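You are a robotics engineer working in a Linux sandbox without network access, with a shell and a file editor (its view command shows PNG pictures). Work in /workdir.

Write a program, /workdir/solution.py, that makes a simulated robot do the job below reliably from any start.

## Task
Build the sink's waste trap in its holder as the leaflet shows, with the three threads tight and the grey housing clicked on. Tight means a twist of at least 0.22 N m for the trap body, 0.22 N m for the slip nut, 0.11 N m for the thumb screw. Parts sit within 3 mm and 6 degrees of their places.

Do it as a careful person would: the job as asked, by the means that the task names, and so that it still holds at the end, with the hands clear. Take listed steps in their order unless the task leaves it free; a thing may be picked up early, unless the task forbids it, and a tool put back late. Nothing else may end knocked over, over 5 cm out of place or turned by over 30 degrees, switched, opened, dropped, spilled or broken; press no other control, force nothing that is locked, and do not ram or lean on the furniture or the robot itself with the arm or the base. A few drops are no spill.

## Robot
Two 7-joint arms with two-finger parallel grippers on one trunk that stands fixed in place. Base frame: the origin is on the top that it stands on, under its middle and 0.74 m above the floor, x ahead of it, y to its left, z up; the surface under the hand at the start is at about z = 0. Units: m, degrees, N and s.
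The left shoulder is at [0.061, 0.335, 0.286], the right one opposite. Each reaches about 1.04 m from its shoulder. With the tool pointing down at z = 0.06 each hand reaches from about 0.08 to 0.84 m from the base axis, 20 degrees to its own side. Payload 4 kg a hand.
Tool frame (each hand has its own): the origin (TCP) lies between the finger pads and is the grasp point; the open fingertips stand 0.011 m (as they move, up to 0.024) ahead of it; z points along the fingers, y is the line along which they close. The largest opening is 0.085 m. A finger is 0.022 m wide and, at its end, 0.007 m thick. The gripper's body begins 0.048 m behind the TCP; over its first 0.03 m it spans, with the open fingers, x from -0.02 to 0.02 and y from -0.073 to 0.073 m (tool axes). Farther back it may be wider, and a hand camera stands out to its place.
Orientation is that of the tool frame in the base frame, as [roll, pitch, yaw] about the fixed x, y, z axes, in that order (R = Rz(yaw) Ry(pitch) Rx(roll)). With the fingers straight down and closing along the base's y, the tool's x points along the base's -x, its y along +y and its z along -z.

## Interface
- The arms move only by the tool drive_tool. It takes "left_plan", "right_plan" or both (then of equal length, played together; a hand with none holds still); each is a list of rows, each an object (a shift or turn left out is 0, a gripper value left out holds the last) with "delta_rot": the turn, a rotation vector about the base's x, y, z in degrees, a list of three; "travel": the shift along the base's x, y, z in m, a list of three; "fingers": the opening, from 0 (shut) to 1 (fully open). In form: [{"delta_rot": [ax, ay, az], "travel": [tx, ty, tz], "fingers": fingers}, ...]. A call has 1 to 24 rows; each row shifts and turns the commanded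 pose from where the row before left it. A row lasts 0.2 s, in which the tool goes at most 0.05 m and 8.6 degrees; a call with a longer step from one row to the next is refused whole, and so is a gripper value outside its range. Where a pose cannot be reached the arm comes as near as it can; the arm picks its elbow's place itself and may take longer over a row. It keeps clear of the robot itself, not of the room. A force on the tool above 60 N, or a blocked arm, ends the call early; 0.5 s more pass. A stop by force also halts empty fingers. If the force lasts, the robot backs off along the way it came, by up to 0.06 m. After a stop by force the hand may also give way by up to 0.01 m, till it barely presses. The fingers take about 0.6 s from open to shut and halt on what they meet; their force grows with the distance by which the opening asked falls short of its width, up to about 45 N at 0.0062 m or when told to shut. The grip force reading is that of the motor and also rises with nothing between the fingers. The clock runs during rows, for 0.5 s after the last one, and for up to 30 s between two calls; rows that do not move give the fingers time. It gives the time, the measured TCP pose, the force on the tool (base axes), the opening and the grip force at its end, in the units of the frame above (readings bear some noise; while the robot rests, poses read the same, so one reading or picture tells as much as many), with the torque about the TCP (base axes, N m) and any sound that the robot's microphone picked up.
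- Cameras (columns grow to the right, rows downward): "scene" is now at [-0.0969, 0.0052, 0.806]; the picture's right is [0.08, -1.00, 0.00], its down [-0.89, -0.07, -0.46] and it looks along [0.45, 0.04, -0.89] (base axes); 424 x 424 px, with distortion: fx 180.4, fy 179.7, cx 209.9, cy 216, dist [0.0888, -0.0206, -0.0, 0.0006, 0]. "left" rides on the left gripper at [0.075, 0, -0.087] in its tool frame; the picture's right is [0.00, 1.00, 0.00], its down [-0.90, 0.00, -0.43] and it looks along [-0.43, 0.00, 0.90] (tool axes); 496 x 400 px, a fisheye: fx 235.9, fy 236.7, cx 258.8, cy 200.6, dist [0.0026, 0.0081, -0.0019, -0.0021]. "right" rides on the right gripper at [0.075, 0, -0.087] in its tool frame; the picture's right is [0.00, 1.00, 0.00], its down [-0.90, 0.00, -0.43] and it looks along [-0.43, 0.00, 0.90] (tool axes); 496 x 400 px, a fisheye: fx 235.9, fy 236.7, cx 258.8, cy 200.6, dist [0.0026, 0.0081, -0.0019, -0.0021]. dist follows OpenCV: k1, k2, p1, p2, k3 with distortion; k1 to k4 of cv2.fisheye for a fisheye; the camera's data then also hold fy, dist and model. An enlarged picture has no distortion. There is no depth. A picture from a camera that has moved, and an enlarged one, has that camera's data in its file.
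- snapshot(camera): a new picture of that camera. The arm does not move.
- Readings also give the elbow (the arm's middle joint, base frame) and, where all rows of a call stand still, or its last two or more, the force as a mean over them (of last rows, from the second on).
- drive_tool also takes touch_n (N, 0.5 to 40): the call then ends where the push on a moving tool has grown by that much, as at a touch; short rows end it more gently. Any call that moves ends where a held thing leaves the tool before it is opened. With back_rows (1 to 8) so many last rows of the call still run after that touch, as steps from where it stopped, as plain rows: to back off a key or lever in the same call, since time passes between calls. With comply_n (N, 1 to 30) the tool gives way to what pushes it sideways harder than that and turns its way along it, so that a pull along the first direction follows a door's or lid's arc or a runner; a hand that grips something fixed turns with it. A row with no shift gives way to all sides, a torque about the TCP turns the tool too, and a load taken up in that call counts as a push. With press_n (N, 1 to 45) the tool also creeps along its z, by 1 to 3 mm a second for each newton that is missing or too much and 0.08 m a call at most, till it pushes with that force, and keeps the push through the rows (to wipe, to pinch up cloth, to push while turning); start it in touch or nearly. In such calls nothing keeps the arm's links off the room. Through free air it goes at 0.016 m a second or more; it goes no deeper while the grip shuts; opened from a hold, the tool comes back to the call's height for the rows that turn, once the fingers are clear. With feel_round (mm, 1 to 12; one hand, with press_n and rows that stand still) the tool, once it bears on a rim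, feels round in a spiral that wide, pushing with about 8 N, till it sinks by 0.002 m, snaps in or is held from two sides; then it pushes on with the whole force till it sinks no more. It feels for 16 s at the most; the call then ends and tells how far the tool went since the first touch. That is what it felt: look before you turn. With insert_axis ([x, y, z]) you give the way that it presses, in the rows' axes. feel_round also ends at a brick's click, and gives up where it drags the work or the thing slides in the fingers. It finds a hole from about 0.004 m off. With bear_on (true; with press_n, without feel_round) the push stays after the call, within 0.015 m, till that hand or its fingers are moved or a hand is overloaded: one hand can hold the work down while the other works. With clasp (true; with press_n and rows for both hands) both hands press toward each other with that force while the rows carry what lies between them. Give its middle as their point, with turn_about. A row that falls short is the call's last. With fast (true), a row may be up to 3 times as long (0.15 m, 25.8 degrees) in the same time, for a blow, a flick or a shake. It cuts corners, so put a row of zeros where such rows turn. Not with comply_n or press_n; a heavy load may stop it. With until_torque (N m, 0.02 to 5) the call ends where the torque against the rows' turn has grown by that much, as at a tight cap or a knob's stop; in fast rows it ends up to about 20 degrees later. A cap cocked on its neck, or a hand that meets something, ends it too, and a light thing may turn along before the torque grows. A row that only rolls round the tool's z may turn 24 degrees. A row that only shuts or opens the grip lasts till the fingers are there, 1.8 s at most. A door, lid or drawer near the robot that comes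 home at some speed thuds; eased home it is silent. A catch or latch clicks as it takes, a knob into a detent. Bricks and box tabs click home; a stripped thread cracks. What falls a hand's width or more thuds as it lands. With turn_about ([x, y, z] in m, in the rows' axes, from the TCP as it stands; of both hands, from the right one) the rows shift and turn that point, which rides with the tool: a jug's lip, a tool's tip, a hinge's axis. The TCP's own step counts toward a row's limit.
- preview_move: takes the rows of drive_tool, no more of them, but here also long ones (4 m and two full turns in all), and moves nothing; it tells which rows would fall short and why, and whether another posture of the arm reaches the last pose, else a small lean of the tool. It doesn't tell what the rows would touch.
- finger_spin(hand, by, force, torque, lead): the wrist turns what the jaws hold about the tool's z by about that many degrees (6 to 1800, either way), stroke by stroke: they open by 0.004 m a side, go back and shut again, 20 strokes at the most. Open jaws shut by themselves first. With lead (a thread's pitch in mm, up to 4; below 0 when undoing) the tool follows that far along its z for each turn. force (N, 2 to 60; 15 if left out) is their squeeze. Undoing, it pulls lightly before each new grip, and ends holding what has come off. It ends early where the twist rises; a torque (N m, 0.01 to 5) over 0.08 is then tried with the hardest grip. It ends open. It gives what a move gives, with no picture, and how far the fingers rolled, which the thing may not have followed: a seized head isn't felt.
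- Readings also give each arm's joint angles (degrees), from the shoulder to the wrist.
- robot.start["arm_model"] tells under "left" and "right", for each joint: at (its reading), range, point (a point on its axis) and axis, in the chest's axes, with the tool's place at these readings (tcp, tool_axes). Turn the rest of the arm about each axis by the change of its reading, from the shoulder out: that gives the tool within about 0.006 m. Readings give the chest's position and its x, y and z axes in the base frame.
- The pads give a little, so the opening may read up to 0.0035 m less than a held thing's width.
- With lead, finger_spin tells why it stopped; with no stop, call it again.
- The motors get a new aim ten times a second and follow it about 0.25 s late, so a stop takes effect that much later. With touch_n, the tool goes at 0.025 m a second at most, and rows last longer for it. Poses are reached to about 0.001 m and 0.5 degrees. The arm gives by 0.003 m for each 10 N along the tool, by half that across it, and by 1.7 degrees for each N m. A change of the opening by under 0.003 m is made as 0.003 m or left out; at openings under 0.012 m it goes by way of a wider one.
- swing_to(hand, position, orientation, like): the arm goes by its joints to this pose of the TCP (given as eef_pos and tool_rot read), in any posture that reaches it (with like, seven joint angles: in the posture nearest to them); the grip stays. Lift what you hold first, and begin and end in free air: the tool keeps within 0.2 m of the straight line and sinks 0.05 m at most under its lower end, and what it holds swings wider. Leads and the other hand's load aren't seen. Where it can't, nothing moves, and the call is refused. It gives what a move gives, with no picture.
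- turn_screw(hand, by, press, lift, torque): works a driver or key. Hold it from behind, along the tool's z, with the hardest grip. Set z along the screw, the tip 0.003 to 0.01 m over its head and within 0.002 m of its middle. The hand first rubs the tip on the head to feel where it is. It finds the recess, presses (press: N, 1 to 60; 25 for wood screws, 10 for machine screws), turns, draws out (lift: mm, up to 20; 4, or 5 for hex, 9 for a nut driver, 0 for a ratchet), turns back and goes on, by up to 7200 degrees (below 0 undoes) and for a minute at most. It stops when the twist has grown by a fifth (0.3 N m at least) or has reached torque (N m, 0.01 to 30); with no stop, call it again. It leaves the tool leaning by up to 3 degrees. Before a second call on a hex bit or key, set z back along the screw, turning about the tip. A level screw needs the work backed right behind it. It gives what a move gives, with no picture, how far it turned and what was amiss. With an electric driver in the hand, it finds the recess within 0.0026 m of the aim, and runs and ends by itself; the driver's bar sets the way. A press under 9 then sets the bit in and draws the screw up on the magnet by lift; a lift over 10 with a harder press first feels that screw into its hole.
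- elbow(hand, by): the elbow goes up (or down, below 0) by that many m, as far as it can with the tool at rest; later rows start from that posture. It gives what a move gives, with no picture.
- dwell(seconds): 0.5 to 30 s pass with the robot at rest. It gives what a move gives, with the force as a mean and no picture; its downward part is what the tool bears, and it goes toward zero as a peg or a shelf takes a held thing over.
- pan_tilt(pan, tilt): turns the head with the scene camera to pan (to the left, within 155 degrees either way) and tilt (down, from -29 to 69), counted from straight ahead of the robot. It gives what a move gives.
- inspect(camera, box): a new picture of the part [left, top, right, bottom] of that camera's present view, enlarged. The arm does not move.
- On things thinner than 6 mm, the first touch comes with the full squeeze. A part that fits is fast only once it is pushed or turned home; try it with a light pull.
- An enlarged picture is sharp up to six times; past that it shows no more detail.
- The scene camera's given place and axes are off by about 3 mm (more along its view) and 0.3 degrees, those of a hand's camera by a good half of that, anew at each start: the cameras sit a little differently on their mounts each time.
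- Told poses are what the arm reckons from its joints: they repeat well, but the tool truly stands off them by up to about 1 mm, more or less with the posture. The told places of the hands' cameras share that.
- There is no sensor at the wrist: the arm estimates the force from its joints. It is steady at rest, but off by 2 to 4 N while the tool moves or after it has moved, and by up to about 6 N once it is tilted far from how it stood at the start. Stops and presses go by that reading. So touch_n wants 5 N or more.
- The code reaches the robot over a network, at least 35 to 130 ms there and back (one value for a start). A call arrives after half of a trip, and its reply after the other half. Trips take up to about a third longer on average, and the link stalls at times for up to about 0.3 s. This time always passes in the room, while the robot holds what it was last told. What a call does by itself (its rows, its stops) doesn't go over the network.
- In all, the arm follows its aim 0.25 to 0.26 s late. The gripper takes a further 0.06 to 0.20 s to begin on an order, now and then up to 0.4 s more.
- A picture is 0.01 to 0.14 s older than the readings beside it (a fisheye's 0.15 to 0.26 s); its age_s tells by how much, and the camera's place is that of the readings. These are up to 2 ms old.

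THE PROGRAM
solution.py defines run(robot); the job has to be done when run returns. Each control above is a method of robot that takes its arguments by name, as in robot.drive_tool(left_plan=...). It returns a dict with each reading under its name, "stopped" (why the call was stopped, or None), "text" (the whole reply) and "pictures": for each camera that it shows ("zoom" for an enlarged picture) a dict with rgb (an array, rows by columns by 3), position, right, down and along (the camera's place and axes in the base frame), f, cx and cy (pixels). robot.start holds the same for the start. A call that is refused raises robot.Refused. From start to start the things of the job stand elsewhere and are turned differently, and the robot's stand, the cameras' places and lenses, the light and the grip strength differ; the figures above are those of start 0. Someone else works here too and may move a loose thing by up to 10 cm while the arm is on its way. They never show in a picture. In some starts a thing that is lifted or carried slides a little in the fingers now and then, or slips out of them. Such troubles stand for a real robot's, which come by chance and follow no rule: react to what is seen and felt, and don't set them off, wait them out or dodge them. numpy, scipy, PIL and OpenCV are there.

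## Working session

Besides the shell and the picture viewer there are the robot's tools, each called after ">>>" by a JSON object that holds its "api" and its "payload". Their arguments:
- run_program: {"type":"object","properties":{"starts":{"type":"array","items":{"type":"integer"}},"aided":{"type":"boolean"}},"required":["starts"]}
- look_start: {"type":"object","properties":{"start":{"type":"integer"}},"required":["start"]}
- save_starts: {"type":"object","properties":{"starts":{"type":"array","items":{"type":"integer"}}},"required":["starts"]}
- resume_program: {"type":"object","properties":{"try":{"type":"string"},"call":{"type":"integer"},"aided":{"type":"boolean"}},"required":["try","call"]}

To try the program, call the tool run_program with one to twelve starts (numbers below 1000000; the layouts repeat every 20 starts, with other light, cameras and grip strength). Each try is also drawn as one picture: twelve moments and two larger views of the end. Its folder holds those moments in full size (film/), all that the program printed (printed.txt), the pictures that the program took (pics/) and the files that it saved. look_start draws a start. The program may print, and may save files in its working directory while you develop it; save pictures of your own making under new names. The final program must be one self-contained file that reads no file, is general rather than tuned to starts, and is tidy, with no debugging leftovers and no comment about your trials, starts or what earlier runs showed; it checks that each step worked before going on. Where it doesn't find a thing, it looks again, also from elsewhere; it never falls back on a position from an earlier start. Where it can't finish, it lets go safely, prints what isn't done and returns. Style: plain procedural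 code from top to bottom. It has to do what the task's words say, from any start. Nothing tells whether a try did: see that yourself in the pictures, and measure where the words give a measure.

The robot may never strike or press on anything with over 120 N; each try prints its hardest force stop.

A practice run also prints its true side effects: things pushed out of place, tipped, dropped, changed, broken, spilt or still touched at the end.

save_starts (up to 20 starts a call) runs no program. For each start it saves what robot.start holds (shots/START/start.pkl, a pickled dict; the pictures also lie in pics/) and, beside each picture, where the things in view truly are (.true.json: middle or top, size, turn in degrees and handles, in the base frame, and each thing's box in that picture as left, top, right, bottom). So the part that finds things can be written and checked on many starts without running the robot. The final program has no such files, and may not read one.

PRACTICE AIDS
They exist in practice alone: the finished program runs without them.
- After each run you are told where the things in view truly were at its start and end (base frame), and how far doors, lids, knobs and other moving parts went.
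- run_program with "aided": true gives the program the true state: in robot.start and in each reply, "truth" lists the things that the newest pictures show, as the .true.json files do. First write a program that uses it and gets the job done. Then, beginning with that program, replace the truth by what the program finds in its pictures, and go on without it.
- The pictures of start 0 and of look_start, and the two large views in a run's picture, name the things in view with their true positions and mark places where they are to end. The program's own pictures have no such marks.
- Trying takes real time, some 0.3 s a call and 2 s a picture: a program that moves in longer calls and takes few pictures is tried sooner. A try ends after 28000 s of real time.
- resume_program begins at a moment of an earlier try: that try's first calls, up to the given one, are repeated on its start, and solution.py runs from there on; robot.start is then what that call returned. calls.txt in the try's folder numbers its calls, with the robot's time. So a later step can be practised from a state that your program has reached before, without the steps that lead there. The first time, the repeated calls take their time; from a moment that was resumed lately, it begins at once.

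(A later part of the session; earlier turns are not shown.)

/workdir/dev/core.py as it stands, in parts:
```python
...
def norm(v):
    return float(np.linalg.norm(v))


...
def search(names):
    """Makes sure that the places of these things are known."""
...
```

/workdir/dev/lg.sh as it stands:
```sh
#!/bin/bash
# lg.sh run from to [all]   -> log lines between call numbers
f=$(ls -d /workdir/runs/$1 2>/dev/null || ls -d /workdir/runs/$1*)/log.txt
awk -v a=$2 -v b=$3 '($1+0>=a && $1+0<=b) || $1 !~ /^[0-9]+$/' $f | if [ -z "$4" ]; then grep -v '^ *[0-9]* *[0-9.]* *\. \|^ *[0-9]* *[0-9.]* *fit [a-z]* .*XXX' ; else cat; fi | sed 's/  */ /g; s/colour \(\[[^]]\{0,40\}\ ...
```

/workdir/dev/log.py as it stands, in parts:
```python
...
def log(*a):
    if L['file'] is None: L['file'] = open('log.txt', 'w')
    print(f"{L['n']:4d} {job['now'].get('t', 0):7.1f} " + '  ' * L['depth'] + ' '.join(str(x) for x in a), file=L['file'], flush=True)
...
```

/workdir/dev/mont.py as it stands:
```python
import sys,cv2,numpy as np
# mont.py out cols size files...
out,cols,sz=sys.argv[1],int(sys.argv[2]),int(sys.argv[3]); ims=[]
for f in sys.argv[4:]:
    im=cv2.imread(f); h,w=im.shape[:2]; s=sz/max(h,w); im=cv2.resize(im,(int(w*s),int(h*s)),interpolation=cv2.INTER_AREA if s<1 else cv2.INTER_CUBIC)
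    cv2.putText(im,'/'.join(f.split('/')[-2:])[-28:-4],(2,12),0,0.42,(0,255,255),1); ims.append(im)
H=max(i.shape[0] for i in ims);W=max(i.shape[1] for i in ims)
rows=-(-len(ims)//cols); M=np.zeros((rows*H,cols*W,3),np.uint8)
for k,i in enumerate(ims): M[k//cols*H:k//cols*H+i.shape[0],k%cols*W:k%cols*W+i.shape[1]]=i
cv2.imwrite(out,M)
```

```bash
cd /workdir/dev; W=175 ./lg.sh 041_start4 446 480 | grep "held\|fit\|!! look\|found\|> pick"; echo; W=175 ./lg.sh 041_start5 482 612 | grep "held\|fit\|!! look\|found\|> pick";  echo; W=175 ./lg.sh 041_start6 466 580 | grep "held\|fit\|!! look\|found\|> pick"; R=../runs; python mont.py /tmp/m.png 4 400 $R/041_start4/v0{457,477}_screw.jpg $R/041_start5/v0{491,568}_screw.jpg  $R/041_start5/v0344*.jpg $R/041_start6/v0{501,517}_block.jpg $R/041_start6/v0470_strainer.jpg
```

```text
 447 941.1 fit block q=0.70 [236.0 217.2 -0.0] tilt 0.0 yaw 0 | TRUE [238.0 215.0 11.0] tilt 0 yaw -90.0 z [0.0 22.0] err [-2.0 2.2 -0.0]
 448 941.1 held screw q=0.79 [238.9 216.5 57.0] tilt 1.3 yaw 120 moved [0.1 0.9 1.0] | TRUE [241.0 216.0 77.0] tilt 0 yaw -61.0 z [56.0 97.0] err [-2.0 0.9 0.5]
 457 955.7 fit screw q=0.77 [234.5 218.3 6.0] tilt 0.0 yaw 120 | TRUE [238.0 216.0 27.0] tilt 0 yaw -61.0 z [6.0 47.0] err [-3.5 2.3 -0.5]
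 457 955.7 !! look_at: the screw is not where it was seen [0.06]
 462 970.2 fit screw q=0.24 [302.0 -100.5 194.4] tilt 0.0 yaw 0 | TRUE [238.0 216.0 27.0] tilt 0 yaw -61.0 z [6.0 47.0] err [64.0 -316.5 187.9]
 462 970.2 !! look_in_trap: the screw is not to be seen on the trap
 474 980.0 found screw [412.6 -462.8 2.6] tilt 75.0 yaw -176
 477 1000.0 fit screw q=0.26 [383.1 -502.2 10.1] tilt 90.0 yaw 89 | TRUE [238.0 216.0 27.0] tilt 0 yaw -61.0 z [6.0 47.0] err [145.4 -697.7 -16.9]
 477 1000.0 !! look_at: the screw is not where it was seen 

 482 1086.4 fit strainer q=0.87 [247.8 100.0 213.2] tilt 0.0 yaw 0 | TRUE [248.0 100.0 219.0] tilt 0 yaw -92.0 z [213.0 225.0] err [-0.2 -0.0 0.3]
 482 1086.4 > pick_up screw right lean 65 w 20.2 room 7.5
 488 1103.4 fit screw q=0.78 [77.6 262.8 10.1] tilt 90.0 yaw -48 | TRUE [91.0 248.0 10.0] tilt 90 yaw 132.0 z [0.0 20.0] err [0.2 -0.5 0.1]
 502 1134.5 fit screw q=0.27 [244.5 96.5 207.1] tilt 0.0 yaw 0 | TRUE [-5.0 250.0 10.0] tilt 90 yaw -106.0 z [-4.0 24.0] err [249.5 -153.5 217.6]
 502 1134.5 !! look_in_trap: the screw is not to be seen on the trap
 514 1143.6 found screw [-25.0 257.4 10.1] tilt 90.0 yaw -16
 520 1170.9 fit screw q=0.59 [-24.8 255.8 10.1] tilt 90.0 yaw -16 | TRUE [-5.0 250.0 10.0] tilt 90 yaw -106.0 z [-4.0 24.0] err [-0.1 0.3 0.1]
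 520 1170.9 > pick_up screw right lean 90 w 41.0 room 17.4
 524 1185.0 fit screw q=0.70 [-25.2 255.3 10.1] tilt 90.0 yaw -17 | TRUE [-5.0 250.0 10.0] tilt 90 yaw -106.0 z [-4.0 24.0] err [-0.5 -0.5 0.1]
 535 1217.2 held screw q=0.68 [269.3 -72.8 48.8] tilt 93.8 yaw -94 moved [-0.7 1.5 -1.4] | TRUE [290.0 -69.0 50.0] tilt 90 yaw -78.0 z [37.0 62.0] err [-0.8 0.9 -2.5]
 544 1230.6 fit screw q=0.63 [270.4 -71.8 10.1] tilt 90.0 yaw -80 | TRUE [291.0 -67.0 10.0] tilt 90 yaw 105.0 z [0.0 20.0] err [-0.4 -1.1 0.1]
 544 1230.6 > pick_up screw right lean 55 w 20.2 room 6.8
 548 1247.7 fit screw q=0.67 [270.4 -71.6 10.1] tilt 90.0 yaw -78 | TRUE [291.0 -67.0 10.0] tilt 90 yaw 105.0 z [0.0 20.0] err [-0.5 -0.5 0.1]
 555 1260.8 REFUSED swing_to swing_to was refused: it found no way there; nothing moved
 560 1277.1 fit block q=0.73 [188.9 413.0 0.0] tilt 0.0 yaw 0 | TRUE [188.0 415.0 11.0] tilt 0 yaw -90.0 z [0.0 22.0] err [0.9 -2.0 -0.0]
 561 1277.1 held screw q=0.71 [188.0 415.1 55.8] tilt 1.4 yaw 120 moved [-0.7 -0.3 -0.3] | TRUE [188.0 415.0 77.0] tilt 0 yaw -50.0 z [56.0 97.0] err [-0.5 0.4 -0.7]
 568 1294.0 fit screw q=0.71 [188.2 413.6 6.0] tilt 0.0 yaw 120 | TRUE [188.0 415.0 27.0] tilt 0 yaw -52.0 z [6.0 47.0] err [0.2 -1.4 -0.5]
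 568 1294.0 !! look_at: the screw is not where it was seen [0.04]
 573 1309.1 fit screw q=0.28 [244.1 96.3 208.1] tilt 0.0 yaw 0 | TRUE [188.0 415.0 27.0] tilt 0 yaw -52.0 z [6.0 47.0] err [56.1 -318.7 201.6]
 573 1309.1 !! look_in_trap: the screw is not to be seen on the trap
 608 1392.0 found screw [386.6 -326.4 10.1] tilt 90.0 yaw 178
 611 1399.7 fit screw q=0.28 [334.1 -307.8 10.1] tilt 90.0 yaw -1 | TRUE [188.0 415.0 27.0] tilt 0 yaw -52.0 z [6.0 47.0] err [166.6 -723.1 -16.9]
 611 1399.7 !! look_at: the screw is not where it was seen 

 466 1019.4 fit gasket q=0.85 [350.1 -51.5 209.4] tilt 9.5 yaw -1 | TRUE [347.0 -50.0 219.0] tilt 0 yaw -101.0 z [217.0 222.0] err [2.7 -1.4 -7.4]
 466 1019.4 > pick_up strainer right lean 30 w 58.8 room 14.6
 470 1032.3 fit strainer q=0.84 [82.2 122.2 0.0] tilt 0.0 yaw 0 | TRUE [83.0 122.0 6.0] tilt 0 yaw 8.0 z [0.0 12.0] err [-0.8 0.2 0.0]
 480 1055.4 fit strainer q=0.55 [347.7 -50.2 208.2] tilt 0.0 yaw 0 | TRUE [-15.0 100.0 6.0] tilt 0 yaw 4.0 z [0.0 12.0] err [362.7 -150.2 208.3]
 480 1055.4 > pick_up screw left lean 45 w 20.2 room 19.1
 487 1077.9 fit screw q=0.76 [245.1 323.9 10.1] tilt 90.0 yaw 24 | TRUE [264.0 331.0 10.0] tilt 90 yaw -156.0 z [0.0 20.0] err [-0.2 1.3 0.1]
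 501 1104.8 fit block q=0.67 [287.7 265.0 -0.0] tilt 0.0 yaw 0 | TRUE [288.0 265.0 11.0] tilt 0 yaw -90.0 z [0.0 22.0] err [-0.3 -0.0 -0.0]
 501 1104.8 !! look_at: the block is not where it was seen [0.0]
 513 1113.2 found block [-20.8 646.1 0.0] tilt 0.0 yaw 44
 517 1122.2 fit block q=0.21 [-32.7 637.0 0.0] tilt 0.0 yaw 43 
 517 1122.2 !! look_at: the block is not where it was seen 
 529 1127.9 found block [275.0 262.2 0.0] tilt 0.0 yaw 15
 533 1139.4 fit block q=0.61 [287.4 266.5 0.0] tilt 0.0 yaw -0 | TRUE [288.0 265.0 11.0] tilt 0 yaw -90.0 z [0.0 22.0] err [-0.6 1.5 0.0]
 533 1139.4 !! look_at: the block is not where it was seen [0.04]
 570 1192.0 found block [-101.6 66.0 0.0] tilt 0.0 yaw 44[ WARN:0@0.015] global loadsave.cpp:275 findDecoder imread_('../runs/041_start5/v0491_screw.jpg'): can't open/read file: check file path/integrity
Traceback (most recent call last):
  File "/workdir/dev/mont.py", line 5, in <module>
    im=cv2.imread(f); h,w=im.shape[:2]; s=sz/max(h,w); im=cv2.resize(im,(int(w*s),int(h*s)),interpolation=cv2.INTER_AREA if s<1 else cv2.INTER_CUBIC)
                          ^^^^^^^^
AttributeError: 'NoneType' object has no attribute 'shape'
```

View /tmp/m.png

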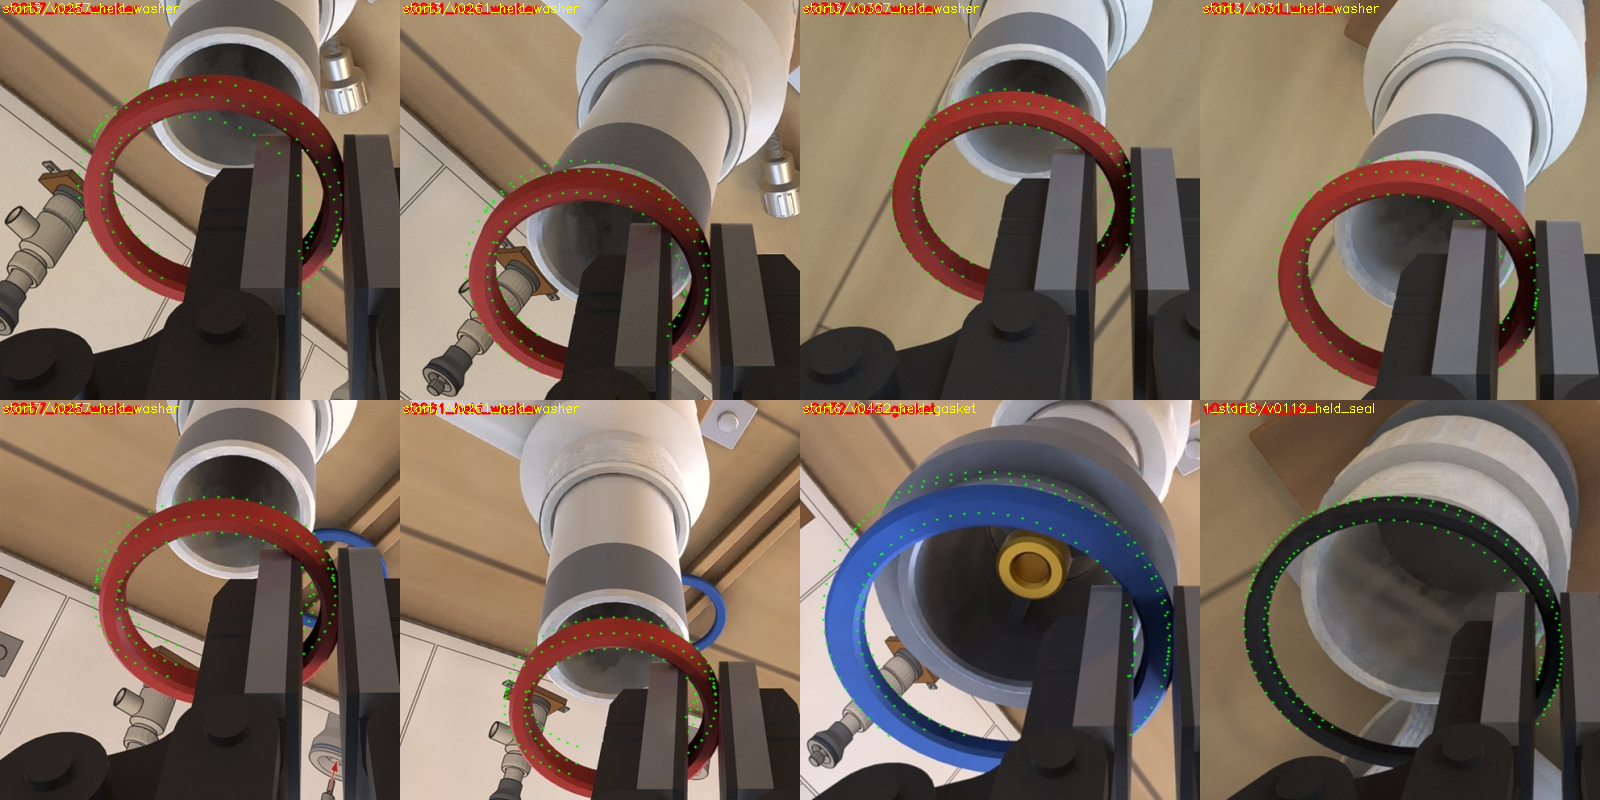

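```bash
cd /workdir/dev; W=175 ./lg.sh 041_start5 486 497 all | grep -v inspec;  W=175 ./lg.sh 041_start6 469 476 all | grep -v inspec; cat > /tmp/a.py <<'E'
import re,glob,collections,numpy as np
d=collections.defaultdict(lambda:([],[]))
for f in glob.glob('/workdir/runs/0[34][0-9]_start*/log.txt'):
    L=open(f).read().split('\n'); ctx=''
    for l in L:
        m=re.search(r'> (look_at|look_in_trap|calibrate)',l)
        if m: ctx=m[1]
        m=re.search(r'(fit|held) (\w+) q=([\d.]+).*err \[(.*?)\]',l)
        if m:
            e=np.array(m[4].split(),float)
            if m[2]=='body': continue
            d[(m[2],ctx if m[1]=='fit' else 'held')][int(np.linalg.norm(e)>4.5)].append(float(m[3]))
        m=re.search(r'(fit|held) (body|holder) q=([\d.]+)',l)
        if m: d[(m[2],ctx if m[1]=='fit' else 'held')][0].append(float(m[3]))
for k,(a,b) in sorted(d.items()):
    if k[0] in ('seal','washer','gasket') and k[1]=='held': continue
    print(k,'right',len(a),sorted(a)[:4],'med',np.median(a) if a else 0,'wrong',sorted(b)[-4:])
E
python /tmp/a.py
```

```text
 486 1102.2 . swing_ r -> [115.5 220.6 101.0] F[0.1 2.1 1.4] w38.3 j7 -90
 487 1103.4 . drive_ r 3r -> [115.4 220.8 101.5] F[0.2 2.8 1.7] w38.3 j7 -90
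 487 1103.4 > look_at right screw
 488 1103.4 fit screw q=0.78 [77.6 262.8 10.1] tilt 90.0 yaw -48 | TRUE [91.0 248.0 10.0] tilt 90 yaw 132.0 z [0.0 20.0] err [0.2 -0.5 0.1]
 488 1103.4 < look_at [77.6 262.8 10.1] tilt 90.0 yaw -48
 489 1106.9 . drive_ r 14r {'touch_n': 10} -> [105.3 231.1 32.9] F[0.1 1.9 1.5] w38.3 j7 -85
 490 1108.2 . drive_ r 4r -> [106.1 231.0 33.1] F[-0.1 1.9 1.1] w38.3 j7 -85
 491 1109.6 . drive_ r 4r -> [106.2 230.9 33.0] F[-1.2 1.9 1.7] w38.3 j7 -84
 492 1111.0 . drive_ r 4r -> [106.4 230.5 31.4] F[0.2 2.8 2.1] w38.3 j7 -85
 493 1112.3 . drive_ r 4r -> [105.8 231.6 32.5] F[-1.8 2.9 1.2] w38.3 j7 -85
 494 1113.7 . drive_ r 4r -> [105.7 230.7 32.3] F[-0.1 2.5 0.4] w38.3 j7 -85
 495 1114.8 . drive_ r 3r {'touch_n': 7} -> [105.8 231.6 28.1] F[-0.1 2.2 1.7] w38.3 j7 -84
 496 1116.0 . drive_ r 1r f=10.2 -> [105.6 231.8 28.3] F[1.1 2.3 0.5] w10.4 j7 -84
 496 1116.0 !! pick_up: the fingers did not get hold of the screw [0.43]
 496 1116.0 !! regrip: the fingers did not get hold of the screw [0.43]
 496 1116.0 !! install: the fingers did not get hold of the screw [0.43]
 496 1116.0 > withdraw 
 497 1116.8 . drive_ r 1r f=10.4 -> [105.6 231.7 28.2] F[1. 2.4 0.4] w10.4 j7 -84
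 469 1032.3 . drive_ r 3r -> [107.5 130.1 96.5] F[-0.1 0.8 0.6] w76.8 j7 -40
 469 1032.3 > look_at right strainer
 470 1032.3 fit strainer q=0.84 [82.2 122.2 0.0] tilt 0.0 yaw 0 | TRUE [83.0 122.0 6.0] tilt 0 yaw 8.0 z [0.0 12.0] err [-0.8 0.2 0.0]
 470 1032.3 < look_at [82.2 122.2 0.0] tilt 0.0 yaw 0
 471 1036.0 . drive_ r 15r {'touch_n': 10} -> [89.3 123.3 28.5] F[-0.4 0.1 0.6] w76.8 j7 -37
 472 1037.4 . drive_ r 4r -> [88.3 124.6 28.2] F[ 0. -0.3 0.4] w76.8 j7 -38
 473 1038.8 . drive_ r 4r -> [88.2 123.7 27.9] F[0.3 0.3 0.4] w76.8 j7 -37
 474 1039.8 . drive_ r 2r {'touch_n': 7} -> [88.3 123.6 24.2] F[0.7 0.6 0.5] w76.8 j7 -37
 475 1040.9 . drive_ r 1r f=48.8 -> [88.4 123.6 24.1] F[0.5 0.5 0.6] w48.8 j7 -37
 475 1040.9 !! pick_up: the fingers did not get hold of the strainer [0.27]
 475 1040.9 !! regrip: the fingers did not get hold of the strainer [0.27]
 475 1040.9 !! install: the fingers did not get hold of the strainer [0.27]
 475 1040.9 > withdraw 
 476 1041.7 . drive_ r 1r f=48.8 -> [88.4 123.6 24.1] F[0.5 0.6 0.9] w48.8 j7 -37
('block', 'look_at') right 8 [0.32, 0.42, 0.61, 0.67] med 0.685 wrong []
('cup', 'held') right 22 [0.64, 0.66, 0.66, 0.67] med 0.7 wrong []
('cup', 'look_at') right 21 [0.67, 0.68, 0.69, 0.69] med 0.72 wrong []
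('cup', 'look_in_trap') right 11 [0.72, 0.73, 0.74, 0.74] med 0.76 wrong []
('gasket', 'look_at') right 13 [0.73, 0.74, 0.74, 0.76] med 0.87 wrong []
('gasket', 'look_in_trap') right 10 [0.8, 0.81, 0.81, 0.83] med 0.835 wrong [0.85]
('holder', 'calibrate') right 132 [0.83, 0.84, 0.84, 0.84] med 0.89 wrong []
('housing', 'held') right 16 [0.74, 0.74, 0.74, 0.75] med 0.78 wrong []
('housing', 'look_at') right 12 [0.75, 0.77, 0.78, 0.8] med 0.815 wrong []
('housing', 'look_in_trap') right 24 [0.79, 0.79, 0.8, 0.8] med 0.83 wrong []
('nut', 'held') right 16 [0.73, 0.73, 0.74, 0.74] med 0.74 wrong []
('nut', 'look_at') right 12 [0.68, 0.7, 0.72, 0.73] med 0.74 wrong []
('nut', 'look_in_trap') right 31 [0.31, 0.34, 0.35, 0.36] med 0.54 wrong []
('pipe', 'held') right 23 [0.76, 0.78, 0.79, 0.79] med 0.83 wrong []
('pipe', 'look_at') right 25 [0.75, 0.75, 0.78, 0.78] med 0.85 wrong []
('pipe', 'look_in_trap') right 10 [0.73, 0.79, 0.79, 0.79] med 0.825 wrong []
('screw', 'held') right 13 [0.67, 0.68, 0.71, 0.72] med 0.82 wrong []
('screw', 'look_at') right 25 [0.31, 0.59, 0.59, 0.61] med 0.71 wrong [0.32, 0.34, 0.36, 0.37]
('screw', 'look_in_trap') right 9 [0.8, 0.81, 0.81, 0.82] med 0.82 wrong [0.28, 0.28, 0.28, 0.29]
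('seal', 'look_at') right 23 [0.72, 0.73, 0.75, 0.75] med 0.82 wrong []
('seal', 'look_in_trap') right 11 [0.78, 0.8, 0.81, 0.84] med 0.85 wrong [0.57, 0.59, 0.63, 0.89]
('strainer', 'held') right 14 [0.82, 0.83, 0.83, 0.84] med 0.85 wrong []
('strainer', 'look_at') right 13 [0.82, 0.82, 0.83, 0.83] med 0.84 wrong []
('strainer', 'look_in_trap') right 6 [0.84, 0.84, 0.85, 0.85] med 0.85 wrong [0.55]
('tube', 'held') right 22 [0.66, 0.68, 0.68, 0.69] med 0.745 wrong []
('tube', 'look_at') right 21 [0.65, 0.66, 0.68, 0.68] med 0.77 wrong []
('tube', 'look_in_trap') right 11 [0.69, 0.71, 0.72, 0.75] med 0.79 wrong []
('washer', 'look_at') right 23 [0.46, 0.49, 0.57, 0.57] med 0.86 wrong [0.47, 0.62, 0.66, 0.72]
('washer', 'look_in_trap') right 18 [0.5, 0.55, 0.63, 0.7] med 0.84 wrong [0.58, 0.6, 0.61, 0.61]
```

```bash
cd /workdir/dev; R=../runs; W=150 ./lg.sh 041_start5 319 380 | grep "fit"; grep -h "fit body\|held body" $R/041*/log.txt | sed 's/.*\(fit\|held\) body q=\([0-9.]*\).*/\1\2/' | tr '\n' ' '; python mont.py /tmp/m.png 4 400 $R/041_start5/v0344*.jpg $(ls $R/041_start4/v*[0-9]_nut.jpg | sed -n '2p;4p') $R/041_start4/v0457_screw.jpg $R/041_start4/v0447_block.jpg $R/041_start6/v0{501,533}_block.jpg $R/041_start6/v0480_strainer.jpg
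```

```text
 324 677.9 fit nut q=0.47 [247.5 100.1 137.0] tilt 0.0 yaw 0 | TRUE [248.0 100.0 147.0] tilt 0 yaw 113.0 z [135.0 159.0] err [-0.5 0.1 2.1]
 329 687.1 fit nut q=0.45 [248.7 100.1 135.3] tilt 0.0 yaw 0 | TRUE [248.0 100.0 147.0] tilt 0 yaw 113.0 z [135.0 159.0] err [0.7 0.1 0.4]
 344 818.7 fit nut q=0.31 [248.7 100.3 129.4] tilt 0.0 yaw 0 | TRUE [248.0 100.0 141.0] tilt 0 yaw 94.0 z [129.0 153.0] err [0.7 0.3 0.5]
 349 832.7 fit nut q=0.50 [247.9 99.8 128.6] tilt 0.0 yaw 0 | TRUE [248.0 100.0 141.0] tilt 0 yaw 94.0 z [129.0 153.0] err [-0.1 -0.2 -0.3]
 353 842.2 fit nut q=0.34 [248.3 100.7 129.4] tilt 0.0 yaw 0 | TRUE [248.0 100.0 141.0] tilt 0 yaw 94.0 z [129.0 153.0] err [0.3 0.7 0.5]
 358 854.6 fit nut q=0.45 [247.9 99.8 128.7] tilt 0.0 yaw 0 | TRUE [248.0 100.0 141.0] tilt 0 yaw 94.0 z [129.0 153.0] err [-0.1 -0.2 -0.2]
 362 864.1 fit nut q=0.35 [248.3 100.8 129.6] tilt 0.0 yaw 0 | TRUE [248.0 100.0 141.0] tilt 0 yaw 94.0 z [129.0 153.0] err [0.3 0.8 0.7]
 367 876.5 fit nut q=0.45 [247.9 99.8 129.4] tilt 0.0 yaw 0 | TRUE [248.0 100.0 141.0] tilt 0 yaw 94.0 z [129.0 153.0] err [-0.1 -0.2 0.5]
 371 886.0 fit nut q=0.36 [248.6 101.0 129.8] tilt 0.0 yaw 0 | TRUE [248.0 100.0 141.0] tilt 0 yaw 94.0 z [129.0 153.0] err [0.6 1.0 0.9]
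 380 921.4 fit nut q=0.37 [248.2 100.0 128.7] tilt 0.0 yaw 0 | TRUE [248.0 100.0 141.0] tilt 0 yaw 87.0 z [129.0 153.0] err [0.2 0.0 -0.2]
fit0.53 held0.77 fit0.77 fit0.72 held0.75 held0.77 fit0.67 fit0.72 fit0.71 fit0.70 held0.75 fit0.72 fit0.69 held0.67 held0.68 fit0.68 fit0.68 fit0.58 fit0.52 held0.47 fit0.52 fit0.78 held0.69 held0.68 fit0.69 fit0.62 fit0.62 fit0.55 held0.66 fit0.59 fit0.66 held0.72 fit0.67 fit0.72 held0.69 held0.72 fit0.71 fit0.60 fit0.67 fit0.59 held0.60 fit0.61 fit0.67 held0.61 held0.64 fit0.61 fit0.56 fit0.58 fit0.52 held0.59 fit0.52 fit0.59 held0.55 fit0.70 fit0.72 held0.67 held0.69 fit0.65 fit0.66 fit0.70 
```

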